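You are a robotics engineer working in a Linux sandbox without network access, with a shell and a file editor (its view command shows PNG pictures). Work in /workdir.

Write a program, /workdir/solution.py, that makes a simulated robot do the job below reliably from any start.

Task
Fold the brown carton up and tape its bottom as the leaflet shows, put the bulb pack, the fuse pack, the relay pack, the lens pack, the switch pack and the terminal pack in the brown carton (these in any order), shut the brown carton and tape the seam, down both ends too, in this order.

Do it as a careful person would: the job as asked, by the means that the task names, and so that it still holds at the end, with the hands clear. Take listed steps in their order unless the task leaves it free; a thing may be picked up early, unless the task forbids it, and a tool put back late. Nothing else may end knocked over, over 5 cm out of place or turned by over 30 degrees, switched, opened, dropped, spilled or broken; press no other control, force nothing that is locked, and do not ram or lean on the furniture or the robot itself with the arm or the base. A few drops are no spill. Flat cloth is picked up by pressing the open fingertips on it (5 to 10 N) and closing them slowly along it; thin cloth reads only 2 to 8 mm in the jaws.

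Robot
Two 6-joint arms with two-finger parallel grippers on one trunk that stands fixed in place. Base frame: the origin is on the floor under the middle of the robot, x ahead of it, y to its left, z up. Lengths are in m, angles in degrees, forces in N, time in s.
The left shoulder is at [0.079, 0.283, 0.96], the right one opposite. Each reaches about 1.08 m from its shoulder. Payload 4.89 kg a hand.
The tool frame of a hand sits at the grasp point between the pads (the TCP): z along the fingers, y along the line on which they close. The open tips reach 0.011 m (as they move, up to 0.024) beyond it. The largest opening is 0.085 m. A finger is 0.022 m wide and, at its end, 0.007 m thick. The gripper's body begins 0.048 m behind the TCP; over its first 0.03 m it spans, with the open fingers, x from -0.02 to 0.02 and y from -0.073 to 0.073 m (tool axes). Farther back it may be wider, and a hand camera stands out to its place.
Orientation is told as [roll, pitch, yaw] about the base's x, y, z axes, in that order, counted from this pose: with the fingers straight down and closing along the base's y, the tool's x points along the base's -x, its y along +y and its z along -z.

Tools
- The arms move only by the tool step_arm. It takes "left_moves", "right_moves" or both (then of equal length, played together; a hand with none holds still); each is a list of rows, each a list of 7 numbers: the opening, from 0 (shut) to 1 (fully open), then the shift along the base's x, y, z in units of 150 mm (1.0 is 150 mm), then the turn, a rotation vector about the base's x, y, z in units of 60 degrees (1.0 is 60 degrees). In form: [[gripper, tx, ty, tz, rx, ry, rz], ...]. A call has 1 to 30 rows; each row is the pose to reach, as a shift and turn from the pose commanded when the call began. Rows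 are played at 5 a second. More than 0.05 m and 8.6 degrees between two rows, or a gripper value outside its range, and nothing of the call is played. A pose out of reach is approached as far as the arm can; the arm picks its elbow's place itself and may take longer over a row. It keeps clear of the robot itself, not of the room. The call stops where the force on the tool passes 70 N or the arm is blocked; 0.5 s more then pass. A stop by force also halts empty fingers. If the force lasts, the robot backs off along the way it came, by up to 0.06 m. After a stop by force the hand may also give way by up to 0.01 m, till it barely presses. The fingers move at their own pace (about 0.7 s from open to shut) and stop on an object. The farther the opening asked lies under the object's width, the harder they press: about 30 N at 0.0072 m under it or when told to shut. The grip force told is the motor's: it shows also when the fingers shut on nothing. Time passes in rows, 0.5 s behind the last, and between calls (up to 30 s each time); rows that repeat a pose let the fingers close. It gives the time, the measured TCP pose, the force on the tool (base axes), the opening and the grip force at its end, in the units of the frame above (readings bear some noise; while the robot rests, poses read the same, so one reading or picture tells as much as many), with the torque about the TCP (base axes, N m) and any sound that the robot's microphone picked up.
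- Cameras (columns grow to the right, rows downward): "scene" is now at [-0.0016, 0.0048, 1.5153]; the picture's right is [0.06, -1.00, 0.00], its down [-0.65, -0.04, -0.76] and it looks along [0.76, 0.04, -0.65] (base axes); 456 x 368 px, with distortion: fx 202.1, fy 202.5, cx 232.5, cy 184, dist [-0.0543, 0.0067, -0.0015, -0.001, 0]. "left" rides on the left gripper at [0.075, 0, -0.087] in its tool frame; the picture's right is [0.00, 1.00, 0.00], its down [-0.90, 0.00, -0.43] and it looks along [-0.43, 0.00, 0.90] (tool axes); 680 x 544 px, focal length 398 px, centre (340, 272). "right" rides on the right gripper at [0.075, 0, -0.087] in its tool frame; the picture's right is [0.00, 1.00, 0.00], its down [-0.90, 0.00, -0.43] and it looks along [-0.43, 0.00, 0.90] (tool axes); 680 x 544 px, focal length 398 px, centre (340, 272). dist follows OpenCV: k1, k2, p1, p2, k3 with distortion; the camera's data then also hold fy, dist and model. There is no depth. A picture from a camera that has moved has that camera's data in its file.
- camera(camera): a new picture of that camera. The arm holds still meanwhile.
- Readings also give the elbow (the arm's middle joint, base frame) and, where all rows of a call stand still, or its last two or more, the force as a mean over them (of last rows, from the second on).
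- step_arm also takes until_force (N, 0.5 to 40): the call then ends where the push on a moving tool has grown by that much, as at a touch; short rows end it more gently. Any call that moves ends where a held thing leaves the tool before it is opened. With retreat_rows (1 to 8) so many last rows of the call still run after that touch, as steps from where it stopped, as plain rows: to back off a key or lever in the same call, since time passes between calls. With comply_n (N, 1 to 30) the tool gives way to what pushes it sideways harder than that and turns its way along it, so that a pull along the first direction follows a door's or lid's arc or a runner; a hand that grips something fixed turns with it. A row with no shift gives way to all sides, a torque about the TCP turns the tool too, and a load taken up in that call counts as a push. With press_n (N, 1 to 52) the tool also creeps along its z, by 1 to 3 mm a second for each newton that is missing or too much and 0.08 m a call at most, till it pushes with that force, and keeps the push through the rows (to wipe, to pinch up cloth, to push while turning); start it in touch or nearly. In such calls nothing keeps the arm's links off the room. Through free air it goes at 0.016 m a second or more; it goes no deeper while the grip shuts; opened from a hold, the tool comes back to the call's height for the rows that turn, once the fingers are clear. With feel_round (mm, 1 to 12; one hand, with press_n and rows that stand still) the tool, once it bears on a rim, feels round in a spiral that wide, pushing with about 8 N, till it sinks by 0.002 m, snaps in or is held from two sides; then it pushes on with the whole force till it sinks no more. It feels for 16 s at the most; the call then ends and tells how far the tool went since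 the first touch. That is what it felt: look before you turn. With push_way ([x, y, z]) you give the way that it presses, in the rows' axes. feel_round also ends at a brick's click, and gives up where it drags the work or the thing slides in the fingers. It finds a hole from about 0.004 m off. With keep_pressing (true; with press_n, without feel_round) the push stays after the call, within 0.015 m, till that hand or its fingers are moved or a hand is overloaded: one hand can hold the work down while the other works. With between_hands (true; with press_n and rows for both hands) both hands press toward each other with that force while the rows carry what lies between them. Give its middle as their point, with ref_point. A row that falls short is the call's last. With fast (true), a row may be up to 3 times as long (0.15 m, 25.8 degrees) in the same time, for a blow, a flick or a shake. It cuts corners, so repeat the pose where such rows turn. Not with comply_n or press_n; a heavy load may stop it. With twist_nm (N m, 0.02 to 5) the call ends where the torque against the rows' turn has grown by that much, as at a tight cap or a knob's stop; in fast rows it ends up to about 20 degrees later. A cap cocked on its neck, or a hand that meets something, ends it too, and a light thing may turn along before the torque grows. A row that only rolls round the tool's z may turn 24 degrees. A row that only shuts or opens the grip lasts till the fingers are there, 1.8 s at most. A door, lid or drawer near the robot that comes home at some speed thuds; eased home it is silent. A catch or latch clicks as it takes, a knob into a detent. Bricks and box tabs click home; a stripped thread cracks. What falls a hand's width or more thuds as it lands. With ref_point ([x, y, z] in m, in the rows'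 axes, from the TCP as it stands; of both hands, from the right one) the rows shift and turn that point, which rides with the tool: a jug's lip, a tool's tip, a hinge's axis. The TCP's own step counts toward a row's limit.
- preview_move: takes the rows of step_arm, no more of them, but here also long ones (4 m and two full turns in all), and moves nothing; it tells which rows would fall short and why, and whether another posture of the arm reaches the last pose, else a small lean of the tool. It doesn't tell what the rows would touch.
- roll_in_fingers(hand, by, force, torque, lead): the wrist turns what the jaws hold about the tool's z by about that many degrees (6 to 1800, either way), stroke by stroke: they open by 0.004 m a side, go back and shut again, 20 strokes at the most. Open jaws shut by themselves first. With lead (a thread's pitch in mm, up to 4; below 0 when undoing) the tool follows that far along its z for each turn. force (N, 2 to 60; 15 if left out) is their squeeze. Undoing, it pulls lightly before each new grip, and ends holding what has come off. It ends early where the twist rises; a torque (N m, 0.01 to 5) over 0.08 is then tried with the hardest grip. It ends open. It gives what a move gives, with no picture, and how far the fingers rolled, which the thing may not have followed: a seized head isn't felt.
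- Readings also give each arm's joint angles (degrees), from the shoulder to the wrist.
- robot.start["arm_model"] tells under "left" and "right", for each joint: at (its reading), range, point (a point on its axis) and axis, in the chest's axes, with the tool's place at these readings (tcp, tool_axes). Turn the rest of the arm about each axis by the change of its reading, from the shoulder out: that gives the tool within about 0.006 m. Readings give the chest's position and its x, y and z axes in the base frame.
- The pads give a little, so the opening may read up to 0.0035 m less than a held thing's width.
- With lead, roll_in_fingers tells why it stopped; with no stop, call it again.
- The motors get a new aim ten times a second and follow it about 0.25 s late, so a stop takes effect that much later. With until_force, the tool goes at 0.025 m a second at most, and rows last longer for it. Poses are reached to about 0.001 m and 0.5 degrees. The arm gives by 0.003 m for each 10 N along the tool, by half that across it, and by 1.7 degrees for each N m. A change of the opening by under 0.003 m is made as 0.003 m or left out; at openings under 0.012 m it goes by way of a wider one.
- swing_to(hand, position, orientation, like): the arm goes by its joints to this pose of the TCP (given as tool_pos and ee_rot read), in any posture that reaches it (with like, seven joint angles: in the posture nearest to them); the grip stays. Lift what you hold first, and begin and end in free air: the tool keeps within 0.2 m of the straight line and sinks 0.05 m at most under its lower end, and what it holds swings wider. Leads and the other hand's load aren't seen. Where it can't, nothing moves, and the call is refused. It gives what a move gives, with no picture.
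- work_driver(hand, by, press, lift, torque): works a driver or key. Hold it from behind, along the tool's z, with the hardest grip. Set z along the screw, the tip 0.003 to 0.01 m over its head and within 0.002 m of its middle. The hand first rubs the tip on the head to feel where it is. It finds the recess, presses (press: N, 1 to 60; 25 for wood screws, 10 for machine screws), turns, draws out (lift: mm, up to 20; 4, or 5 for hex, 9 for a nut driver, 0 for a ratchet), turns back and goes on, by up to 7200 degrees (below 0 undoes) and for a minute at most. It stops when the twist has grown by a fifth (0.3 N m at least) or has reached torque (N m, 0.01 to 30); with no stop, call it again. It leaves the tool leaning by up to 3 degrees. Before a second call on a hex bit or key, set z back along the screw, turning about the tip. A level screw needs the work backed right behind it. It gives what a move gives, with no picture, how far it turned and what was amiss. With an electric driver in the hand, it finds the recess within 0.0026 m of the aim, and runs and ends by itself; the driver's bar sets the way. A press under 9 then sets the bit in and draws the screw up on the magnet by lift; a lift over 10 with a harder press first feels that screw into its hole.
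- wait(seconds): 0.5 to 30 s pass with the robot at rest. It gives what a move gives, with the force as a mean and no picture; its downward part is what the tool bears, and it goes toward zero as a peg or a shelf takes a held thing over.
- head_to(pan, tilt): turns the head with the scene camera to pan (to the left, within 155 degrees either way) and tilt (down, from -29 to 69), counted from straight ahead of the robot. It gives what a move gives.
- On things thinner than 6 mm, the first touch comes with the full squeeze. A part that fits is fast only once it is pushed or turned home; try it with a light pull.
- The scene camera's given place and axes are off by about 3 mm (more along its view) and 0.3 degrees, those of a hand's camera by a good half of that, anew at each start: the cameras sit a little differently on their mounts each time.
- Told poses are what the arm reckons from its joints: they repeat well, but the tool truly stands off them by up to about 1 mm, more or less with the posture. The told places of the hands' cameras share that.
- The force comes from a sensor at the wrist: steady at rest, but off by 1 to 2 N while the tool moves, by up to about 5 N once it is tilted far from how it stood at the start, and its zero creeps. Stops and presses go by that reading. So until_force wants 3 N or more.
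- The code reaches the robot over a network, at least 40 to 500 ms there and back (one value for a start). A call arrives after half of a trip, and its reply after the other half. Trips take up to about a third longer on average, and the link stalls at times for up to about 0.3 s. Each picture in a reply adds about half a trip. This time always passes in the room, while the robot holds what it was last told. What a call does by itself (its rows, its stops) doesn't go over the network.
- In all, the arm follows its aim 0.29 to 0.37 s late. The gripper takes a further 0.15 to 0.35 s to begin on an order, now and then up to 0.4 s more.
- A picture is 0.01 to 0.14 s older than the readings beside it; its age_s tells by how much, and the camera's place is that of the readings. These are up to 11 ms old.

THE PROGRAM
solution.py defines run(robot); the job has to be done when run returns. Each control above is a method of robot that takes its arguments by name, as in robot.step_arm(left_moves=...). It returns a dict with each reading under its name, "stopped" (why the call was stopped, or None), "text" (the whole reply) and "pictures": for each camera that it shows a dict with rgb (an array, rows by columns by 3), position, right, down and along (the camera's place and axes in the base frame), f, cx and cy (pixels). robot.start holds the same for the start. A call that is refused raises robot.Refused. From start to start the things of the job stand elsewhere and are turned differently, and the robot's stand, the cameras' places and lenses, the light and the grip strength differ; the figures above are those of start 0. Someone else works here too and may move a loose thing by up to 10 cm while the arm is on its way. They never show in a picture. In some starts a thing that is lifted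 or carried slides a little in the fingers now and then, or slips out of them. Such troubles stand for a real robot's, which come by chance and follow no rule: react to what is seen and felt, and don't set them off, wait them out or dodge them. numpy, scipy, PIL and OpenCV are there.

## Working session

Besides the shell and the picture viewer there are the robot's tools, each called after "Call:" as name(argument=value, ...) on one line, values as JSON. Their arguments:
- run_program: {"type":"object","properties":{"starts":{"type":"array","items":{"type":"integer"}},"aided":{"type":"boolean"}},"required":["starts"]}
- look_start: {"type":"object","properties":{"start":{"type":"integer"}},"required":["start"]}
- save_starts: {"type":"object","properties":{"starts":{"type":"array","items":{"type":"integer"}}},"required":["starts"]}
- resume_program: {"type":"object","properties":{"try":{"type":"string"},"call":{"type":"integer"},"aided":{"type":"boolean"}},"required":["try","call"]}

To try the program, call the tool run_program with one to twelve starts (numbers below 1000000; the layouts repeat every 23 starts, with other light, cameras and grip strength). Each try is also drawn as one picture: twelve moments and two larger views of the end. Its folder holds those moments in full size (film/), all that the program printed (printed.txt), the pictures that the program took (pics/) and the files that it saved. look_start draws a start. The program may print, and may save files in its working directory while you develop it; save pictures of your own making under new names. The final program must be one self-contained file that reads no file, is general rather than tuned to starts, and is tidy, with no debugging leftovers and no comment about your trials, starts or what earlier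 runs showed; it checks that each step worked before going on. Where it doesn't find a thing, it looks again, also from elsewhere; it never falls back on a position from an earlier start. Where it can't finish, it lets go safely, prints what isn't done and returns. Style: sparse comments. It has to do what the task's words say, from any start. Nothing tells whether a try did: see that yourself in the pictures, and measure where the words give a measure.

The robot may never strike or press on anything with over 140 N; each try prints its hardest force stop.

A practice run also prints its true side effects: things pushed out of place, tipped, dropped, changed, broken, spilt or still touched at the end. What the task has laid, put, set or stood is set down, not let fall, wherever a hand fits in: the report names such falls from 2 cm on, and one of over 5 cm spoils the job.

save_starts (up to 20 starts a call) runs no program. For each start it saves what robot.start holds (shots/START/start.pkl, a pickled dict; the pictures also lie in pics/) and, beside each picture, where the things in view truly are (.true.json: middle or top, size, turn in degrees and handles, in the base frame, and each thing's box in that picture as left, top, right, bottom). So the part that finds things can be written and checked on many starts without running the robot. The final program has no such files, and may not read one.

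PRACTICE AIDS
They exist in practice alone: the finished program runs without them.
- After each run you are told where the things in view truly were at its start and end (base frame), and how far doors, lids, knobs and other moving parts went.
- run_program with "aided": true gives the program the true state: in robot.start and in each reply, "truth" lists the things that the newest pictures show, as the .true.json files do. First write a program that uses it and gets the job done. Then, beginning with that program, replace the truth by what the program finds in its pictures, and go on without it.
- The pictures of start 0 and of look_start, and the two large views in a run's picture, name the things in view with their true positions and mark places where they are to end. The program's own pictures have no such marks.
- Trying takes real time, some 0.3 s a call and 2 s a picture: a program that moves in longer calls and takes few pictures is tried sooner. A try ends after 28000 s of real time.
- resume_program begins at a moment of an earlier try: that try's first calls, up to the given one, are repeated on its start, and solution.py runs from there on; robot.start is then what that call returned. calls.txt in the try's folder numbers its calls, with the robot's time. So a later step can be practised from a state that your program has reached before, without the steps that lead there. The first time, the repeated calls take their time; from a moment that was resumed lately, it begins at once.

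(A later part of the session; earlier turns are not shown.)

```bash
cd /workdir; cat src/c_arms.py; cat dev/build; cat dev/wrap.py; cat dev/trace.txt
```

```text
# ---------------------------------------------------------------- moving

def between(a, b, step, angle):
    """Poses from a (left out) to b in even steps, with b's opening."""
    swing = Rotation.from_matrix(b.R @ a.R.T).as_rotvec()
    count = max(1, math.ceil(max(math.dist(a.p, b.p) / step, math.degrees(np.linalg.norm(swing)) / angle) - 1e-6))
    return [Pose(a.p + (b.p - a.p) * i / count, Rotation.from_rotvec(swing * i / count).as_matrix() @ a.R, b.g)
            for i in range(1, count + 1)]


def arm_balls(h, q, pose, load=None, fingers=True):
    parts = [link_balls(h, q), hand_balls(pose, fingers)]
    return np.vstack(parts if load is None else parts + [placed(load, pose.p, pose.R)])


def margin(ways, boxes, work=(), load=None, least=-1.0):
    """The least room that the arms have along their ways; only the fingers may meet the work.

    Gives up as soon as it is below least."""
    room, before = 1.0, {}
    for i in range(max(map(len, ways.values()))):
        arms = []
        for h, way in ways.items():
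            pose = way[min(i, len(way) - 1)]
            q = joints(h, pose)
            if q is None or np.abs(q - before.get(h, q)).max() > 170:
                return -1.0
            before[h] = q
            room = min(room, freedom(q))
            if room < least:
                return room
            arms.append(arm_balls(h, q, pose, (load or {}).get(h)))
            room = min(room, gap(arms[-1], boxes), gap(arm_balls(h, q, pose, fingers=False), work))
        if len(arms) == 2:
            room = min(room, apart(*arms) - 0.01)
        if room < least:
            break
    return room


def best(options, rate, enough=0.012, need=-0.003):
    """The first option that is rated enough, or else the best one, with its rating."""
    found, top = None, need
    for option in options:
        room = rate(option, top)
        if room > top:
            found, top = option, room
            if room >= enough:
                break
    return found, top


def choose(options, rate, enough=0.012, need=-0.003):
    found, _ = best(options, rate, enough, need)
    if found is None:
        raise Failed('there is no room for the arms')
    return found


def raised(q, by):
    return q - vec(0, by, 0, by, 0, 0)


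def joint_way(h, stops, g, step=0.04):
    """The joint angles and poses along straight joint moves."""
    way = []
    for a, b in zip(stops, stops[1:]):
        d = np.abs(b - a)
        length = d[0] + d[1] + 0.7 * d[2] + 0.3 * (d[3] + d[4])
        swing = d[0] + abs((b - a) @ vec(0, 1, 1, -1, 0, 0)) + d[4] + d[5]
        count = max(1, math.ceil(max(math.radians(length) * 0.75 / step, swing / 10)))
        way += [a + (b - a) * i / count for i in range(1, count + 1)]
    return [(q, tool_pose(h, q, g)) for q in way]


class Arms:
    """The robot, with the poses last asked of its hands and the balls round what they carry."""

    def __init__(self, robot):
        self.robot, self.reading = robot, robot.start
        self.aim = {h: self.pose(h) for h in SIDE}
        self.load = dict.fromkeys(SIDE)
        self.heard = []

    def pose(self, h):
        R = Rotation.from_euler('xyz', self.reading[h + '_ee_rot'], degrees=True).as_matrix() @ DOWN
        return Pose(vec(*self.reading[h + '_tool_pos']), R, min(1.0, max(0.0, self.width(h) / SPAN)))

    def width(self, h):
        return self.reading[h + '_gripper_width']

    def force(self, h):
        return vec(*self.reading[h + '_force'])

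    def angles(self, h):
        return np.delete(vec(*self.reading[h + '_joint angles']), 2)

    def balls(self, h):
        return arm_balls(h, self.angles(h), self.pose(h), self.load[h])

    def note(self, reading):
        self.reading = reading
        self.heard += re.findall(r'heard: (.*)', reading['text'])

    def wait(self, seconds=0.5):
        self.note(self.robot.wait(seconds=seconds))

    def play(self, ways, step=0.04, angle=8, guard=None):
        """Plays the hands' ways together, pose by pose; tells whether they got to the end."""
        rows = {h: [] for h in ways}
        for i in range(max(map(len, ways.values()))):
            pairs = {h: (rows[h][-1] if rows[h] else self.aim[h], way[min(i, len(way) - 1)]) for h, way in ways.items()}
            count = max(len(between(a, b, step, angle)) for a, b in pairs.values())
            for h, (a, b) in pairs.items():
                swing = np.linalg.norm(rotvec(b.R @ a.R.T))
                part = between(a, b, math.dist(a.p, b.p) / count + 1e-9, swing / count + 1e-9)
                rows[h] += part + [b] * (count - len(part))
        done, total = 0, len(next(iter(rows.values())))
        while done < total:
            moves = {h + '_moves': [[float(v) for v in (r.g, *(r.p - self.aim[h].p) / 0.15, *rotvec(r.R @ self.aim[h].R.T) / 60)]
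                                    for r in way[done:done + 30]] for h, way in rows.items()}
            self.note(self.robot.step_arm(**moves, **({'until_force': guard} if guard else {})))
            why = self.reading['stopped']
            short = [h for h in ways if re.search(h + ' hand (out of reach|would meet)', self.reading['text'])]
            self.aim.update({h: way[done:done + 30][-1] for h, way in rows.items()})
            for h in SIDE if why else short:
                self.aim[h] = self.pose(h)._replace(g=self.aim[h].g)
            row = re.search(r'row (\d+)', why or '')
            if row and 'left the tool' in why:
                done += max(1, int(row.group(1)) - 1)
            elif why or short:
                return False
            else:
                done += 30
        return True

    def do(self, ways, **how):
        if not self.play(ways, **how):
            raise Failed(self.reading['stopped'] or 'a hand fell short')

    def move(self, h, *way, **how):
        self.do({h: way}, **how)

    def grip(self, **openings):
        self.play({h: [self.aim[h]._replace(g=g)] * 3 for h, g in openings.items()})

    def route(self, h, goal, boxes):
        """A way through free air to goal, arching as little as will do."""
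        first, last, other = joints(h, self.aim[h]), joints(h, goal), self.balls(OTHER[h])
        if last is None:
            raise Failed('a place is out of reach')
        first = self.angles(h) if first is None else first
        g = max(goal.g, self.aim[h].g)

        def room(q, pose):
            balls = arm_balls(h, q, pose, self.load[h])
            return min(gap(balls, boxes), apart(balls, other) - 0.01)

        def rate(way, least):
            found = 1.0
            for q, pose in way:
                # close to its ends, a way need not have more room than they have
                slack = max(0.0, *(0.03 - r - 0.25 * math.dist(pose.p, p) for p, r in ends))
                found = min(found, room(q, pose) + slack, 1.0 if (q > LIMITS[:, 0]).all() else -1.0)
                if found < least:
                    break
            return found

        ends = [(pose.p, room(q, pose._replace(g=g))) for q, pose in ((first, self.aim[h]), (last, goal))]
        rest = joints(h, REST[h])
        arches = sorted(itertools.product((0, 5, 10, 17, 26), repeat=2), key=sum)
        stops = ([first] + [raised(first, a)] * (a > 0) + via + [raised(last, b)] * (b > 0) + [last]
                 for via in ([], [raised((first + last) / 2, 20)], [rest]) for a, b in arches)
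        way = choose((joint_way(h, s, goal.g) for s in stops), rate, enough=0.027, need=0.008)
        return [pose for _, pose in way[:-1]] + [goal]

    def look(self, *hands):
        self.wait()
        balls = np.vstack([self.balls(LEFT), self.balls(RIGHT)])
        return [View(self.robot.camera(camera=h)['pictures'][h], balls) for h in hands]


REST = {LEFT: Pose(vec(0.58, 0.3, 1.15), DOWN, 1.0), RIGHT: Pose(vec(0.58, -0.55, 1.15), DOWN, 1.0)}
#!/usr/bin/env python3
# build [steps,comma,separated|all] [state file]
import sys,glob
src=''.join(open(f).read() for f in sorted(glob.glob('/workdir/src/[a-z]_*.py')))
if len(sys.argv)>1:
    steps=sys.argv[1]; res=sys.argv[2] if len(sys.argv)>2 else ''
    if res and not res.startswith('/'): res='/workdir/runs/'+res
    src+='\nRESUME=%r\nTRACE=%r\n'%(res,open('/workdir/dev/trace.txt').read().split())
    src+=open('/workdir/dev/wrap.py').read()
    if steps.endswith('.py'): src+='\n'+open(steps).read()
    else: src+='\ndef script(job):\n'+''.join('    job.%s\n'%(s if '(' in s else s+'()') for s in steps.split(','))
open('/workdir/solution.py','w').write(src); compile(src,'solution.py','exec'); print(len(src.splitlines()),'lines')


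# ======================================================= development harness
import pickle, os, time, traceback
np.set_printoptions(suppress=True, precision=4, linewidth=200)


class Counter:
    pics = []
    def __init__(self, robot, n):
        self.r, self.n, self.start, self.Refused, self.truth = robot, n, robot.start, robot.Refused, {}

    def __getattr__(self, name):
        def call(**kw):
            self.n += 1
            out = getattr(self.r, name)(**kw)
            if name == 'camera':
                self.pics = self.pics[-1:] + [dict(out['pictures'][kw['camera']])]
                self.truth.update({t['name']: t for t in out.get('truth') or []})
            elif name == 'step_arm':
                self.truth = {}
            odd = [l for l in out['text'].split('\n') if re.search('stopped|out of reach|leant|thud|touch', l)]
            if odd: print('   #%d' % self.n, ' | '.join(odd)[:260])
            return out
        return call


def fmt(c):
    if c is None: return 'None'
    if isinstance(c, Carton):
        return '%s(%.4f %.4f %.1f c%.0f n%.0f f%.0f r%.0f l%.0f)' % (c.stance[:3], c.x, c.y, c.yaw, c.corner, c.near, c.far, c.right, c.left)
    return '(%.4f %.4f %.1f)' % (c.x, c.y, c.yaw)


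def truth_line(T, c):
    H = {''.join(w[0] for w in n.replace('brown carton ', '').split()): t for n, t in T.items() if 'now' in t and 'carton' in n}
    b, s = T.get('brown carton'), ''
    if b:
        if c.stance == 'flat': m = vec(*b['centre']) + c.e * 0.075
        elif c.stance == 'side': m = vec(*b['centre'])
        else:
            k = 1 if (vec(*b['centre']) - c.middle) @ c.f < 0 else -1
            cor = H['lw']['now'] if 'lw' in H else 90
            yaw = c.yaw + wrap(b['yaw'] - c.yaw, 180)
            m = vec(*b['centre']) + k * (heading(yaw + cor) * 0.075 + heading(yaw + 90) * 0.0018)
        s = 'err e%.1f f%.1f yaw%.1f' % ((c.middle - m) @ c.e * 1000, (c.middle - m) @ c.f * 1000, wrap(c.yaw - b['yaw'], 180))
    return s + ' ' + ' '.join('%s=%.0f' % (k, t['now']) for k, t in sorted(H.items()) if k[-1] == 'f' or k == 'lw')


_fit_carton = fit_carton
LAST = {}


def fit_carton(views, guess, edge, far, free=()):
    out = _fit_carton(views, guess, edge, far, free)
    job = LAST['job']
    print('   #%d see %s q%.2f %s' % (job.robot.n, fmt(out[0]), out[1], truth_line(job.robot.truth, out[0])))
    dump('fit', dict(views=[v.rec for v in views], guess=vars(guess), edge=edge, far=far, free=free, out=vars(out[0]), truth=job.robot.truth))
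    return out


_outline_fit = outline_fit


def outline_fit(views, carton, edge):
    q = _outline_fit(views, carton, edge)
    print('   #%d stays q%.2f' % (LAST['job'].robot.n, q))
    dump('stay', dict(views=[v.rec for v in views], guess=vars(carton), edge=edge, truth=LAST['job'].robot.truth))
    return q


def dump(kind, data):
    pickle.dump(data, open('%s_%03d.pkl' % (kind, LAST['job'].robot.n), 'wb'))


def freeze(v):
    if isinstance(v, (Carton, Pack, Gun)): return ('@', type(v).__name__, vars(v))
    if isinstance(v, (Pose, Box, Hold)): return ('@', type(v).__name__, v._asdict())
    if isinstance(v, dict): return {k: freeze(x) for k, x in v.items()}
    return v


def thaw(v):
    if isinstance(v, tuple) and len(v) == 3 and isinstance(v[0], str) and v[0] == '@': return globals()[v[1]](**v[2])
    if isinstance(v, dict): return {k: thaw(x) for k, x in v.items()}
    return v


class Dev(Job):
    def views(self, *hands):
        views = super().views(*hands)
        for i, (h, v) in enumerate(zip(hands, views)):
            v.rec = dict(pic=self.robot.pics[-len(hands) + i], n=self.robot.n - len(hands) + 1 + i, h=h, white=self.white[h], balls=np.vstack([self.balls(LEFT), self.balls(RIGHT)]),
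                         pose={k: self.pose(k)._asdict() for k in SIDE})
            pickle.dump(v.rec, open('view_%03d.pkl' % v.rec['n'], 'wb')); v.rec = v.rec['n']
        return views

    def mark(self, name):
        print('== #%d t%.0f %s %s' % (self.robot.n, self.reading['clock'], name, fmt(self.carton)))
        dump('state', {k: freeze(v) for k, v in vars(self).items() if k not in ('robot', 'reading')})

    def show(self, tag=''):
        print('   #%d %s' % (self.robot.n, tag), ' '.join('%s F%s w%.4f' % (h[0], self.reading[h + '_force'], self.width(h)) for h in SIDE))


def traced(name):
    def method(self, *a, **k):
        self.mark(name)
        return getattr(Job, name)(self, *a, **k)
    setattr(Dev, name, method)


for _n in TRACE:
    traced(_n)


def run(robot):
    n = int(re.search(r'state_(\d+)', RESUME).group(1)) if RESUME else 0
    job = LAST['job'] = Dev(Counter(robot, n))
    if RESUME:
        vars(job).update(thaw(pickle.load(open(RESUME, 'rb'))))
    try:
        script(job)
    except Exception:
        job.show('failed')
        print(''.join(traceback.format_exc().splitlines(True)[-9:]))
    job.mark('end')
stand_carton square_carton fold_short_flaps fold_long_flaps take_gun tape_seam put_gun_back tip_carton shift_carton open_wide
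```

```bash
cd /workdir; cat src/d_ways.py
```

```text
# ---------------------------------------------------------------- the hands' ways
# Each plan is a dict of stages, and each stage gives the poses for one hand or for both.

def up(pose, by, g=None):
    return shifted(pose, EZ * by, g)


def viewing(h, target, swing, slant, distance):
    """The open hand with target in the free part of its picture, seen from about the hand's shoulder."""
    yaw = bearing(target - shoulder(h)) + swing * -SIDE[h]
    R = leaning(yaw, slant - 14)
    return Pose(target - distance * (heading(yaw) * sin(slant) - EZ * cos(slant)) - R @ CAMERA, R, 1)


def pinching(carton, name, angle, along, reach, lean, flip, g=0.0):
    """Fingers on both faces of a flap, reach from its crease, swung by lean along it."""
    crease, way, rise, normal = carton.flap(name, angle)
    R = frame(way * sin(lean) - rise * cos(lean), normal * flip)
    return tips_at(crease + way * along + rise * reach + normal * CARD / 2, R, 0)._replace(g=g)


def pushing(carton, name, angle, along, reach, R, g, off=0.0, face=1):
    """Fingertips on the outer (or inner) face of a flap."""
    crease, way, rise, normal = carton.flap(name, angle)
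    return touching(crease + way * along + rise * reach + normal * (CARD * (face > 0) + off * face), normal * face, R, g)


def pitched(yaw, pitch):
    """Tool axes for a flap that points at the robot: one finger under it, the camera to the right."""
    f = heading(yaw + 90)
    return frame(f * cos(pitch) - EZ * sin(pitch), -EZ * cos(pitch) - f * sin(pitch))


def blended(carton, goal, t):
    return replace(carton, x=carton.x + (goal.x - carton.x) * t, y=carton.y + (goal.y - carton.y) * t,
                   yaw=carton.yaw + (goal.yaw - carton.yaw) * t)


def dragging_plan(flat, goal):
    """The open right hand presses on the flat carton and slides it to goal."""
    way = [tips_at(blended(flat, goal, t).at(0, 0, 2 * CARD - 0.002), leaning(blended(flat, goal, t).yaw + 90, 0), 1) for t in np.linspace(0, 1, 6)]
    return {'hover': {RIGHT: [up(way[0], 0.12)]}, 'near': {RIGHT: [up(way[0], 0.015)]}, 'drag': {RIGHT: way},
            'leave': {RIGHT: [up(way[-1], 0.12)]}}


def opening_plan(flat, lean, pitch):
    """The left hand pins the lower wall at its end crease; the right lifts the upper wall by its flap."""
    e, homeward = flat.e, heading(bearing(shoulder(LEFT) - flat.middle))

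    def pin(corner, press):
        normal = EZ * cos(corner) - e * sin(corner)
        edge = flat.at(-0.18, 0, CARD) + 0.009 * (e * cos(corner) + EZ * sin(corner))
        edge += normal * (CARD + max(0.0, 0.022 * sin(corner - lean)) - press)
        return tips_at(edge + 0.011 * (e * cos(lean) + EZ * sin(lean)), leaning(flat.yaw, lean), 0.85)

    def scoop(out, z):
        R = pitched(flat.yaw, 35)
        return tips_at(flat.at(0.005, -out, z) - R[:, 1] * 0.3 * SPAN / 2, R, 0.3)

    def hold(corner, slope, g=0.0):
        R = pitched(flat.yaw, max(pitch, slope))
        crease = flat.at(0.005 - SHORT * (1 - cos(corner)), -WALL / 2, 1.5 * CARD + SHORT * sin(corner))
        return tips_at(crease - R[:, 2] * (FLAP - 0.028), R, 0)._replace(g=g)

    rising, falling = [12, 16, *range(20, 91, 5)], (80, 70, 60, 50, 40, 35)
    return {
        'hover': {LEFT: [shifted(pin(2, -0.06), homeward * 0.04)], RIGHT: [scoop(0.16, 0.09)]},
        'near': {LEFT: [pin(2, -0.01)], RIGHT: [scoop(0.135, 0.0065)]},
        'pin': {LEFT: [pin(2, 0.008)]},
        'scoop': {RIGHT: [scoop(*at) for at in ((0.12, 0.0065), (0.116, 0.011), (0.105, 0.012), (0.098, 0.016), (0.098, 0.026))]},
        'reach': {RIGHT: [hold(9, 22, 0.15)]},
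        'open': {LEFT: [pin(c, max(0.001, 0.008 - c * 0.00015)) for c in rising] + [pin(c, 0) for c in falling],
                 RIGHT: [hold(c + 1, 25 - c * 0.4) for c in rising] + [hold(c, 0) for c in falling]},
        'leave': {LEFT: [shifted(pin(35, 0), EZ * 0.03 - e * 0.01 + homeward * 0.015), shifted(pin(35, 0), EZ * 0.1 + homeward * 0.08)]},
    }


def standing_plan(start, carton):
    """Swings the carton that the right hand holds level by a flap till it hangs, and stands it on its other flaps."""
    goal = pinching(carton, 'left', 0, -0.07, FLAP - 0.028, 0, -1)
    yaw, f = bearing(start.R[:, 0]), carton.f
    # hanging by its flap, the carton has its foot swung out to the left
    return {
        'swing': {RIGHT: [Pose(start.p + EZ * 0.085, pitched(yaw, 20), 0),
                          Pose(goal.p + EZ * 0.035 - f * 0.08, pitched((yaw + 2 * carton.yaw) / 3, 60), 0), shifted(goal, EZ * 0.02 - f * 0.04)]},
        'stand': {RIGHT: [shifted(goal, EZ * 0.002 - f * 0.04), goal]},
        'leave': {RIGHT: [up(goal, 0.07, 0.3)]},
    }


def squaring_plan(carton, goal, beyond, lean, bend, left, right):
    """Both hands take the short flaps, shear the tube beyond square and set it down square at goal."""
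    def hands(state, lift, g=0.0, out=0.0):
        return [up(pinching(state, name, -out, k * 0.012, FLAP - 0.034, -k * lean, flip, g), lift)
                for name, k, flip in (('near', -1, left), ('far', 1, right))]

    def stage(*pairs):
        return dict(zip(SIDE, map(list, zip(*pairs))))

    def mixed(t):
        return replace(blended(carton, goal, t), corner=carton.corner + (beyond - carton.corner) * t)

    return {
        'hover': stage(hands(carton, 0.06, 0.3)),
        'reach': stage(hands(carton, 0, 0.3)),
        'shear': stage(hands(carton, 0.008), *(hands(mixed(t), 0.008, out=bend * min(1.0, 2 * t)) for t in steps(0, 1, 0.06)),
                       *(hands(replace(goal, corner=c), 0.008, out=bend) for c in steps(beyond, 90, 6)), hands(goal, 0, out=bend)),
        'leave': stage([backed(pose, 0.05) for pose in hands(goal, 0, 0.6, bend)]),
    }


def short_flaps_plan(carton, beyond, lean, left, right):
    """Both short flaps are pushed in together, far enough to stay low."""
    plan = {'hover': {}, 'fold': {}, 'leave': {}}
    for h, name, flip, slant in ((LEFT, 'near', left, 20), (RIGHT, 'far', right, lean)):
        out, angle = carton.crease(name)[2], getattr(carton, name)
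        R = frame(-EZ * cos(slant) - out * sin(slant), cross(out, EZ) * flip)
        first = pushing(carton, name, angle, 0, 0.05, R, 0.3, 0.018)
        fold = [pushing(carton, name, a, 0, 0.05, R, 0.3) for a in (*np.linspace(angle, beyond, 17), *np.linspace(beyond, 55, 9))]
        plan['hover'][h], plan['fold'][h], plan['leave'][h] = [backed(first, 0.06)], [first] + fold, [backed(fold[-1], 0.08)]
    return plan


def tip_reach_on_flap(angle):
    return 0.055 - 0.015 * max(0.0, angle - 45) / 45


def straddling(carton, angle, off=0.0):
    """The open left hand with one finger on the left flap; at 90 degrees it stands across the seam."""
    crease, way, rise, normal = carton.flap('left', angle)
    tip = crease - way * 0.04 + rise * tip_reach_on_flap(angle) + normal * (CARD + off)
    return tips_at(tip - carton.f * 0.4 * SPAN + EZ * 0.011 * sin(35), leaning(carton.yaw, 35), 0.8)


def long_flaps_plan(carton):
    """The left flap is laid over the short ones while these are held down; then both long ones are shut and held."""
    def pinch(angle, g=0.0):
        return pinching(carton, 'left', angle, -0.078, 0.046, 60, 1, g)

    def push(angle, off=0.0):
        return pushing(carton, 'right', angle, 0.05, tip_reach_on_flap(angle), leaning(carton.yaw + 90, 25), 0, off)

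    press = touching(carton.on_lid(0, -0.022, -0.0096), EZ, leaning(carton.yaw + 90, 10), 1)
    return {
        'hover': {LEFT: [backed(pinch(carton.left, 0.4), 0.06)], RIGHT: [up(press, 0.11)]},
        'reach': {LEFT: [pinch(carton.left, 0.4)]},
        'press': {RIGHT: [up(press, 0.045), press]},
        'lay': {LEFT: [pinch(a) for a in steps(carton.left, 60, 8)]},
        'cross': {RIGHT: [up(press, 0.11), up(push(carton.right, 0.018), 0.06), push(carton.right, 0.018)]},
        'shut right': {RIGHT: [push(a) for a in (carton.right, *steps(carton.right, 96, 8))]},
        'ease': {LEFT: [pinch(a) for a in (50, 42, 35)]},
        'change': {LEFT: [backed(pinch(35, 0.25), 0.07), up(backed(pinch(35, 0.25), 0.06), 0.05),
                          up(straddling(carton, 28, 0.015), 0.05), straddling(carton, 28, 0.015)]},
        'shut left': {LEFT: [straddling(carton, a) for a in steps(20, 90, 8)] + [up(straddling(carton, 90), -0.009)]},
        'leave': {RIGHT: [up(push(96), 0.08)]},
    }


Hold = namedtuple('Hold', 'roller R')


def gun_hold(lean, grip=vec(0.045, 0, 0.004)):
    """The roller and the gun's axes in the tool frame, with the fingers swung by lean toward the head."""
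    R = leaning(0, lean).T
    return Hold(R @ (ROLLER - grip), R)


def rolling(carton, hold, along, high, tilt, aside=0.0):
    """The right hand with the roller's middle at a place over the seam and the gun swung by tilt from hanging."""
    ahead = carton.e * sin(tilt) - EZ * cos(tilt)
    R = axes(ahead, cross(ahead, carton.f)) @ hold.R.T
    return Pose(carton.on_lid(along, aside, high) - R @ hold.roller, R, 0)


def taping_plan(carton, hold, lean, far=0.0, near=0.0, aside=0.0):
    """Up the far wall, along the seam and down the near wall; far and near add to the press on these walls."""
    def gun(*places):
        return {RIGHT: [rolling(carton, hold, *place, aside) for place in places]}

    z = unit(carton.e - carton.f) * sin(lean) - EZ * cos(lean)
    side = touching(carton.on_lid(0, 0.06, -0.008), EZ, frame(z, cross(z, carton.f)), 0)
    a, b, top, low = 0.114 - far, -0.112 + near, 0.0075, -0.06
    return {
        'show': {**gun((0.15, 0.02, 0)), LEFT: [up(straddling(carton, 90), -0.009)]},
        'behind': gun((0.145, -0.02, -15), (0.135, low, -15)),
        'far wall': gun((a, low, -15)),
        'rise': gun((a, -0.002, -15), *((a - 0.009 * (1 - cos(t)), top - 0.0095 * (1 - sin(t)), t / 6 - 15) for t in (20, 45, 70, 90)),
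                    (0.04, top, 0)),
        'change': {LEFT: [up(straddling(carton, 90), 0.025), Pose(carton.on_lid(-0.07, 0.06, 0.06), side.R, 0), up(side, 0.035), side]},
        'seam': gun((-0.03, top, 15), (-0.1, top, 35)),
        'corner': gun((-0.112, top, 40), (-0.124, 0.002, 45), (-0.126, -0.008, 50), (-0.124, -0.012, 55)),
        'near wall': gun((b, -0.012, 55)),
        'sink': gun((b, low, 55)),
        'part': gun((-0.17, low, 55), (-0.17, 0.09, 45)),
        'leave': {LEFT: [backed(side, 0.06)]},
    }


def tipped(carton):
    """The carton after a quarter turn about its seam that brings its top to the left."""
    return replace(carton, stance='side' if carton.stance == 'inverted' else 'upright', near=0, far=0, left=0, right=0)


def tipping_way(carton, goal, h, slant, swing, flip, press):
    """One hand's share in squeezing the end walls and giving the carton a quarter turn."""
    out = -SIDE[h] * carton.e
    away = EZ * cos(swing) - carton.f * sin(swing)
    R = frame(-out * cos(slant) - away * sin(slant), cross(away, out) * flip)
    wall = touching(carton.middle + out * (LONG / 2 + CARD) - away * 0.004, out, R, 0.6)
    held = shifted(wall, -out * press)

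    def at(t, lift):
        angle = 90 * t
        R = turn(EZ, (goal.yaw - carton.yaw) * t) @ turn(carton.e, -angle)
        below = WALL / 2 + FLAP if carton.stance == 'inverted' else SHORT / 2 + CARD
        beside = SHORT / 2 + CARD if carton.stance == 'inverted' else WALL / 2 + CARD
        middle = carton.middle + (goal.middle - carton.middle) * t
        middle[2] = TABLE + below * cos(angle) + beside * sin(angle) + lift
        return carried(held, R, carton.middle, middle)

    carry = [at(0, 0.012)] + [at(t, 0.022) for t in steps(0, 0.93, 0.06)] + [at(1, 0.012)]
    out_then = -SIDE[h] * goal.e
    return {'hover': [shifted(wall, out * 0.03 + EZ * 0.03)], 'near': [shifted(wall, out * 0.008)], 'squeeze': [held],
            'carry': carry, 'set': [at(1, 0)], 'leave': [shifted(at(1, 0), out_then * 0.025), shifted(at(1, 0.05), out_then * 0.035)]}


def joined(left, right):
    return {stage: {LEFT: left[stage], RIGHT: right[stage]} for stage in left}


def fetching_plan(h, pack, across, lean, half_turns):
    """Fingers on the upper half of the two sides that lie across one of the pack's level axes."""
    R = leaning(pack.yaw + 90 * (1 - across) + 180 * half_turns, lean)
    grasp = Pose(pack.middle + EZ * (pack.size[2] / 2 - 0.012) - R[:, 2] * 0.013, R, (pack.size[across] + 0.022) / SPAN)
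    return {'hover': {h: [backed(grasp, 0.08)]}, 'reach': {h: [grasp]}, 'lift': {h: [up(grasp, 0.05)]}}


def setting_plan(h, pack, grasp, goal, toward, roll, high):
    """Sets the held pack down at goal, rolled onto the lower edge that faces the way toward."""
    width = abs(grasp.R[:, 1] @ turn(EZ, pack.yaw)) @ pack.size
    edge = goal.middle + toward * width / 2 - EZ * pack.size[2] / 2
    level = carried(grasp, turn(EZ, goal.yaw - pack.yaw), pack.middle, goal.middle)
    pose = carried(level, turn(cross(EZ, toward), roll), edge, edge)._replace(g=(width - 0.005) / SPAN)
    free = pose._replace(g=(width + 0.01) / SPAN)
    return {'hover': {h: [up(pose, high)]}, 'sink': {h: [up(pose, z) for z in steps(high, 0, 0.04)]},
            'release': {h: [free] * 3}, 'leave': {h: [backed(free, 0.025), up(backed(free, 0.025), high - 0.025)]}}


def slot(carton, column, row):
    """The place for a pack on the carton's floor; the outer columns lie on the short flaps."""
    return Pack(*carton.at(0.062 * column, 0.033 * row, 0)[:2], carton.yaw + 90, TABLE + CARD * (1 + abs(column)))


def spreading_plan(carton, beyond, lean, flip):
    """The long flaps are pushed outward together from inside, so that a hand fits between them."""
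    ways = []
    for name, R in (('left', leaning(carton.yaw, lean)), ('right', leaning(carton.yaw + 90 * (1 - flip), 0))):
        angle, along = getattr(carton, name), -0.03 * FLAPS[name][1]
        first = pushing(carton, name, angle, along, 0.05, R, 0, 0.012, -1)
        spread = [pushing(carton, name, a, along, 0.05, R, 0, 0, -1) for a in (*np.linspace(angle, -beyond, 10), -55, -40)]
        ways.append({'hover': [backed(first, 0.06)], 'spread': [first] + spread, 'leave': [backed(spread[-1], 0.07)]})
    return joined(*ways)


def shifting_plan(carton, goal, name, lean, flip):
    """The right hand takes an upper flap and slides the carton to goal."""
    def hand(t, lift=0.0, g=0.0):
        return up(pinching(blended(carton, goal, t), name, None, 0, FLAP - 0.03, lean, flip, g), lift)

    return {'hover': {RIGHT: [backed(hand(0, g=0.4), 0.06)]}, 'reach': {RIGHT: [hand(0, g=0.4)]},
            'slide': {RIGHT: [hand(t, 0.001) for t in np.linspace(0, 1, 12)] + [hand(1)]},
            'leave': {RIGHT: [backed(hand(1, g=0.4), 0.06)]}}


def flattened(plan):
    """The poses of all stages in turn, with a resting hand's pose repeated."""
    ways = {h: [] for stage in plan.values() for h in stage}
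    for stage in plan.values():
        count = max(map(len, stage.values()))
        for h, way in ways.items():
            part = stage.get(h) or way[-1:]
            way += part + part[-1:] * (count - len(part))
    return ways
```

```bash
cd /workdir; cat src/e_job.py
```

```text
# ---------------------------------------------------------------- the job

FLIPS = list(itertools.product((1, -1), repeat=2))
OPENINGS = list(itertools.product((20, 28, 36), (0, 10, 20)))
SQUARINGS = [(lean, bend, left, -right) for bend in (0, 20) for lean in (0, 15) for left, right in FLIPS]
SHORT_FOLDS = [(lean, *flips) for lean in (20, 10, 0) for flips in FLIPS]
SIDE_HOLDS = [(50,), (58,), (42,)]
TIPPINGS = list(itertools.product((45, 30, 60, 20), (60, 75, 45, 90), (1, -1)))
SHIFTINGS = list(itertools.product(('right', 'left'), (0, 20, -20), (1, -1)))
SURVEYS = [((0.66, 0.06, 1.22, 5), (0.66, -0.44, 1.22, 5)), ((0.68, 0.25, 1.25, 8), (0.68, -0.62, 1.25, 8)),
           ((0.62, -0.05, 1.15, 18), (0.62, -0.35, 1.15, 18))]
VIEWPOINTS = [(swing, slant) for slant in (36, 44, 52) for swing in (12, 25, 0)]
GUN_LEAN, GUN_SAG = 35, 6


def footprint(boxes):
    points, _ = edge_points(boxes, 0.02)
    return np.column_stack([points, np.zeros(len(points))])


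def walls(carton):
    return carton.boxes()[::2] if carton.stance in ('inverted', 'upright') else carton.boxes()


def gun_balls(hold):
    return placed(GUN_BALLS, hold.roller - hold.R @ ROLLER, hold.R)


def moved(a, b):
    return math.hypot(a.x - b.x, a.y - b.y) + abs(wrap(a.yaw - b.yaw, 180)) * 0.002


class Job(Arms):
    def __init__(self, robot):
        super().__init__(robot)
        self.white = {}
        self.edge = self.end = self.tray = self.carton = self.gun = self.gun_place = self.hold = None
        self.packs, self.packed = {}, {}

    # -------------------------------------------------------- what stands where

    def table(self):
        return Box(vec(self.edge + 0.4, -0.4, TABLE - 0.04), np.eye(3), vec(0.4, 1.0, 0.04))

    def things(self):
        """What stands on the table, apart from the carton."""
        boxes = [Box(vec(self.edge + 0.62, -0.4, TABLE), np.eye(3), vec(0.2, 1.0, 0.2))]
        boxes += self.gun.boxes() if self.gun and not self.hold else []
        if self.packs or self.packed:
            return boxes + [self.tray] + [box for pack in self.packs.values() for box in pack.boxes()]
        return boxes + [self.tray, self.tray._replace(half=self.tray.half + (-0.02, -0.02, 0.03))]

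    def scenery(self):
        return [self.table()] + self.things()

    def on_table(self):
        return (MAP[..., 0] > self.edge + 0.004) & (MAP[..., 0] < self.edge + 0.45) & (MAP[..., 1] < self.end - 0.004)

    def travel(self, h, goal):
        boxes = self.scenery() + self.carton.boxes() if self.carton else [Box(vec(1.0, 0, 0.7), np.eye(3), vec(0.5, 1.5, 0.12))]
        self.move(h, *self.route(h, goal, boxes))

    def park(self, h):
        self.travel(h, REST[h]._replace(g=self.aim[h].g))

    def arrive(self, ways):
        """Takes the hands to the first poses of their ways; one that is in the other's way makes room first."""
        goals = {h: way[0] for h, way in ways.items()}
        for h, goal in goals.items():
            there = arm_balls(h, joints(h, goal), goal, self.load[h])
            if apart(there, self.balls(OTHER[h])) < 0.03 and math.dist(self.aim[h].p, goal.p) > 0.03:
                self.park(OTHER[h])
            self.travel(h, goal)

    def views(self, *hands):
        views = self.look(*hands)
        for h, view in zip(hands, views):
            if h not in self.white:
                self.white[h] = table_white(view)
            view.balance(self.white[h])
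        return views

    def overview(self, poses):
        self.arrive({h: [Pose(vec(x, y, z), leaning(0, lean), 1)] for h, (x, y, z, lean) in zip(SIDE, poses)})
        return self.views(LEFT, RIGHT)

    def survey(self):
        views, carton = [], None
        for poses in SURVEYS:
            views += self.overview(poses)
            self.edge, self.end = find_table(views) or (None, None)
            if self.edge:
                self.tray = self.tray or find_tray(views, self.on_table())
                self.gun = self.gun or find_gun(views, self.on_table())
                carton = carton or find_flat_carton(views, self.on_table(), self.edge)
            if self.tray and self.gun and carton:
                self.carton, self.gun_place = carton, self.gun
                return
        raise Failed('the carton, the tray or the tape gun was not found')

    def view_of(self, target, hands, distance):
        """Pictures of a place, from viewpoints that the hands have room to take."""
        boxes = self.scenery() + self.carton.boxes()
        resting = {h: [self.aim[h]] for h in SIDE if h not in hands}

        def rate(ways, least):
            room = margin(ways, boxes, least=least)
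            return min(room, margin({**ways, **resting}, [], least=least)) if resting else room

        options = itertools.product(*([(h, [viewing(h, target, *o, distance)]) for o in VIEWPOINTS] for h in hands))
        self.arrive(choose(map(dict, options), rate, 0.025))
        return self.views(*hands)

    def see_carton(self, free=(), hands=SIDE):
        """Measures the carton's place and the angles named in free; searches round if it has been moved."""
        guess = self.carton
        views = self.view_of(guess.middle + EZ * 0.02, hands, 0.42)
        found = fit_carton(views, guess, self.edge, 0.02, free)
        if found[1] < 0.65:
            ring = [replace(guess, x=guess.x + r * cos(a), y=guess.y + r * sin(a), yaw=guess.yaw + d)
                    for r, step in ((0.0, 360), (0.045, 60), (0.09, 30)) for a in range(0, 360, step) for d in (-14, 14)]
            rough = max((fit(views, g, dict(x=0.03, y=0.03, yaw=16), 2, edge=self.edge, spacing=0.03) for g in ring), key=lambda f: f[1])
            found = max(found, fit_carton(views, rough[0], self.edge, 0.015, free), key=lambda f: f[1])
        if found[1] < 0.55:
            raise Failed('the carton was not found')
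        self.carton = found[0]

    def stays(self, hands):
        return outline_fit(self.views(*hands), self.carton, self.edge) > 0.3

    def prepare(self, build, options, work=walls, boxes=None):
        """Chooses a plan, hovers at its start and makes sure that the carton is still where the plan has it."""
        for _ in range(3):
            carton = self.carton
            option = choose(options, lambda o, least: margin(flattened(build(carton, *o)), boxes or self.scenery(),
                                                             work(carton), self.load, least))
            plan = build(carton, *option)
            self.arrive(plan['hover'])
            if self.stays(plan['hover']):
                return plan
            self.see_carton()
            if moved(carton, self.carton) < 0.008:
                self.arrive(plan['hover'])
                return build(self.carton, *option)
        raise Failed('the carton does not stay in place')

    def pinch(self, *hands):
        self.grip(**dict.fromkeys(hands, 0.0))
        self.check_pinch(*hands)

    def check_pinch(self, *hands):
        if not all(0.001 < self.width(h) < 0.009 for h in hands):
            raise Failed('a flap is not in the fingers')

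    # -------------------------------------------------------- folding

    def spots(self, carton, yaws, insets, clear):
        """Places for the carton, as far to the left as the other things allow."""
        things = self.things()
        for inset, yaw in itertools.product(insets, yaws):
            places = (replace(carton, x=self.edge + inset, y=y, yaw=yaw) for y in np.arange(-0.14, -0.5, -0.01))
            yield from itertools.islice((spot for spot in places if gap(footprint(walls(spot)), things) > clear), 1)

    def work_spot(self, stance, clears):
        """Where both arms have room to square, shut and tape the carton."""
        hold = gun_hold(GUN_LEAN + GUN_SAG)

        def rate(spot, least):
            tasks = [(lambda *o: short_flaps_plan(spot, 125, *o), SHORT_FOLDS, None),
                     (lambda *o: taping_plan(spot, hold, *o), SIDE_HOLDS, None)]
            if stance == 'inverted':
                tasks.append((lambda *o: squaring_plan(sheared(spot), spot, 130, *o), SQUARINGS, None))
            room = 1.0
            for build, options, load in tasks:
                room = min(room, best(options, lambda o, low: margin(flattened(build(*o)), [self.table()], (), load, low), need=least)[1])
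                if room <= least:
                    break
            return room

        blank = Carton(0, 0, 0, stance)
        return choose((spot for clear in clears for spot in self.spots(blank, (-48, -54, -42), (0.105, 0.09, 0.078), clear)), rate)

    def draw_carton_near(self):
        """Slides the flat carton to where both hands reach it, if it does not lie there."""
        flat, things = self.carton, self.things()

        def rate(place, least):
            if gap(footprint(blended(flat, place, 0.5).boxes()), things) < 0:
                return -1.0
            return best(OPENINGS, lambda o, low: margin(flattened(opening_plan(place, *o)), things, [self.table()], least=low), 0.008, least)[1]

        if rate(flat, -1.0) < 0.004:
            goal = choose(self.spots(flat, (np.clip(flat.yaw, -100, -75), -90, -80), (0.12, 0.14, 0.1), 0.025), rate, 0.008)
            plan = self.prepare(lambda carton: dragging_plan(carton, goal), [()])
            self.do(plan['near'])
            self.do(plan['drag'], step=0.005)
            self.do(plan['leave'])
            self.carton = goal
            self.see_carton()

    def stand_carton(self):
        self.draw_carton_near()
        self.spot = self.work_spot('inverted', (0.03, 0.018))
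        plan = self.prepare(opening_plan, OPENINGS, work=lambda flat: [self.table()], boxes=self.things())
        self.do(plan['near'], step=0.02)
        self.do(plan['pin'], step=0.004)
        self.do(plan['scoop'], step=0.003)
        self.do(plan['reach'], step=0.004, angle=3)
        self.pinch(RIGHT)
        self.do(plan['open'], step=0.02)
        self.do(plan['leave'])
        self.check_pinch(RIGHT)
        self.park(LEFT)
        standing = sheared(self.spot)
        plan = standing_plan(self.aim[RIGHT], standing)
        self.do(plan['swing'], step=0.02, angle=5)
        self.check_pinch(RIGHT)
        self.do(plan['stand'], step=0.005)
        self.grip(right=0.3)
        self.do(plan['leave'])
        self.carton = standing
        self.see_carton(('corner',))

    def square_carton(self):
        beyond = 130
        for _ in range(3):
            plan = self.prepare(lambda carton, *o: squaring_plan(carton, self.spot, beyond, *o), SQUARINGS)
            self.do(plan['reach'], step=0.015, guard=12)
            self.pinch(LEFT, RIGHT)
            self.do(plan['shear'], step=0.02)
            self.grip(left=0.6, right=0.6)
            self.do(plan['leave'])
            self.carton = self.spot
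            self.see_carton(('corner', *FLAPS))
            if abs(self.carton.corner - 90) < 5:
                return
            beyond = 134 if self.carton.corner < 90 else 70
        raise Failed('the carton does not stay square')

    def fold_short_flaps(self):
        for beyond in (125, 135):
            plan = self.prepare(lambda carton, *o: short_flaps_plan(carton, beyond, *o), SHORT_FOLDS)
            self.do(plan['fold'], step=0.02, guard=20)
            self.do(plan['leave'])
            self.carton = replace(self.carton, near=64, far=64)
            self.see_carton(tuple(FLAPS))
            if min(self.carton.near, self.carton.far) > 50:
                return
        raise Failed('the short flaps do not stay down')

    def fold_long_flaps(self):
        """Ends with the left hand holding both flaps shut."""
        plan = self.prepare(long_flaps_plan, [()])
        self.do(plan['reach'], step=0.02)
        self.pinch(LEFT)
        self.do(plan['press'], step=0.02, guard=25)
        self.do(plan['lay'], guard=25)
        self.do(plan['cross'])
        self.do(plan['shut right'], step=0.02, guard=25)
        self.do(plan['ease'])
        self.grip(left=0.25)
        self.do(plan['change'])
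        self.do(plan['shut left'], step=0.015)
        self.do(plan['leave'])
        self.carton = replace(self.carton, near=90, far=90, left=90, right=90)
        self.see_carton(hands=[RIGHT])

    # -------------------------------------------------------- taping

    def gun_grasp(self, gun, lean):
        return Pose(gun.middle + heading(gun.yaw) * 0.045 + EZ * 0.004, leaning(gun.yaw, lean), 0.6)

    def take_gun(self):
        grasp = self.gun_grasp(self.gun, GUN_LEAN)
        self.travel(RIGHT, backed(grasp, 0.12))
        gun, quality = fit_gun(self.views(RIGHT), self.gun, 0.008)
        print('   gun', self.gun, gun, quality)
        self.move(RIGHT, grasp, step=0.02)
        self.grip(right=0.0)
        self.check_gun()
        self.hold = gun_hold(GUN_LEAN + GUN_SAG)
        self.load[RIGHT] = gun_balls(self.hold)
        self.move(RIGHT, up(grasp, 0.01, 0), step=0.005)
        self.move(RIGHT, up(grasp, 0.09, 0), step=0.02)
        self.check_gun()

    def check_gun(self):
        if not 0.015 < self.width(RIGHT) < 0.03:
            raise Failed('the tape gun is not in the hand')

    def put_gun_back(self):
        R = turn(EZ, self.gun_place.yaw) @ self.hold.R.T
        rest = Pose(self.gun_place.middle + turn(EZ, self.gun_place.yaw) @ ROLLER - R @ self.hold.roller, R, 0)
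        self.travel(RIGHT, up(rest, 0.08))
        self.move(RIGHT, up(rest, 0.02), step=0.02)
        self.move(RIGHT, rest, step=0.004)
        self.grip(right=0.6)
        self.hold = self.load[RIGHT] = None
        self.gun = self.gun_place
        self.move(RIGHT, backed(rest, 0.11, 0.6))

    def bear(self, stage, way, force):
        """Finds the extra press that makes the roller push along way with about that force."""
        self.wait()
        free, extra = self.force(RIGHT), -0.003
        for _ in range(6):
            self.do(stage(extra), step=0.003)
            self.wait()
            missing = force + (self.force(RIGHT) - free) @ way
            if abs(missing) < 0.8:
                return extra
            extra += float(np.clip(missing / 800, -0.004, 0.004))
        raise Failed('the roller does not meet the wall')

    def tape_seam(self):
        carton = self.carton
        lean, = choose(SIDE_HOLDS, lambda o, least: margin(flattened(taping_plan(carton, self.hold, *o)), [self.table()], least=least))

        def plan(**press):
            return taping_plan(carton, self.hold, lean, **press)

        self.travel(RIGHT, plan()['show'][RIGHT][0])
        hold = find_roller(self.views(LEFT)[0], self.pose(RIGHT), self.hold)
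        if not hold:
            raise Failed('the roller of the tape gun was not seen')
        self.hold, self.load[RIGHT] = hold, gun_balls(hold)
        self.do(plan()['behind'], step=0.02)
        far = self.bear(lambda extra: plan(far=extra)['far wall'], -carton.e, 5)
        self.do(plan(far=far)['rise'], step=0.005)
        self.do(plan()['change'])
        self.do(plan()['seam'], step=0.006)
        self.do(plan()['corner'], step=0.004)
        near = self.bear(lambda extra: plan(near=extra)['near wall'], carton.e, 5)
        self.do(plan(near=near)['sink'], step=0.004)
        self.do(plan()['part'], step=0.008)
        self.do(plan()['leave'])

    def seal(self):
        self.fold_short_flaps()
        self.fold_long_flaps()
        self.take_gun()
        self.tape_seam()
        self.put_gun_back()

    # -------------------------------------------------------- turning over

    def tip_carton(self):
        carton = self.carton

        def options(h, goal, least):
            def rate(o, low):
                way = tipping_way(carton, goal, h, *o, 0.003)
                return min(margin({h: sum(way.values(), [])}, self.scenery(), least=low),
                           margin({h: way['hover'] + way['near']}, [], carton.boxes()) + 0.005,
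                           margin({h: way['leave']}, [], goal.boxes()) + 0.005)
            return best(TIPPINGS, rate, 0.015, least)

        goal = choose(self.spots(tipped(carton), (-88, -80, -96), (0.1, 0.085, 0.12), 0.03),
                      lambda spot, least: min(options(h, spot, least)[1] for h in (RIGHT, LEFT)))
        ways = {h: options(h, goal, -0.003)[0] for h in SIDE}

        def build(carton, press=0.002):
            return joined(*(tipping_way(carton, goal, h, *ways[h], press) for h in SIDE))

        plan = self.prepare(build, [()], work=lambda carton: [])
        self.do(plan['near'], step=0.02)
        self.wait()
        free, press = self.force(RIGHT) - self.force(LEFT), -0.001
        for _ in range(8):
            plan = build(self.carton, press)
            self.do(plan['squeeze'], step=0.002)
            self.wait()
            squeeze = (self.force(RIGHT) - self.force(LEFT) - free) @ carton.e / 2
            if squeeze > 9:
                break
            press += 0.0015 if squeeze < 5 else 0.001
        else:
            raise Failed('the hands do not meet the carton')
        self.do(plan['carry'], step=0.015, angle=5)
        self.do(plan['set'], step=0.004)
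        self.do(plan['leave'], step=0.015)
        self.carton = goal
        self.see_carton()

    def turn_over(self):
        while self.carton.stance != 'upright':
            self.tip_carton()

    def shift_carton(self, goal):
        self.park(LEFT)
        plan = self.prepare(lambda carton, *o: shifting_plan(carton, goal, *o), SHIFTINGS)
        self.do(plan['reach'], step=0.015, guard=12)
        self.pinch(RIGHT)
        self.do(plan['slide'], step=0.015, angle=5)
        self.grip(right=0.4)
        self.do(plan['leave'])
        self.carton = replace(self.carton, x=goal.x, y=goal.y, yaw=goal.yaw)
        self.see_carton(tuple(FLAPS))

    def open_wide(self):
        self.spot = self.work_spot('upright', (0.05, 0.035, 0.02))
        if moved(self.carton, self.spot) > 0.015:
            self.shift_carton(self.spot)
        for beyond in (72, 85):
            plan = self.prepare(lambda carton, *o: spreading_plan(carton, beyond, *o), [(20, -1), (20, 1), (35, -1), (35, 1)])
            self.do(plan['spread'], step=0.02, guard=20)
            self.do(plan['leave'])
            self.carton = replace(self.carton, left=-36, right=-36)
            self.see_carton(tuple(FLAPS))
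            if max(self.carton.left, self.carton.right) < -28:
                return
        raise Failed('the long flaps do not stay apart')


def sheared(spot):
    """How the carton stands, a little short of its spot, before it is squared."""
    return replace(spot, x=spot.x - 0.015 * spot.e[0], y=spot.y - 0.015 * spot.e[1], corner=30)
```

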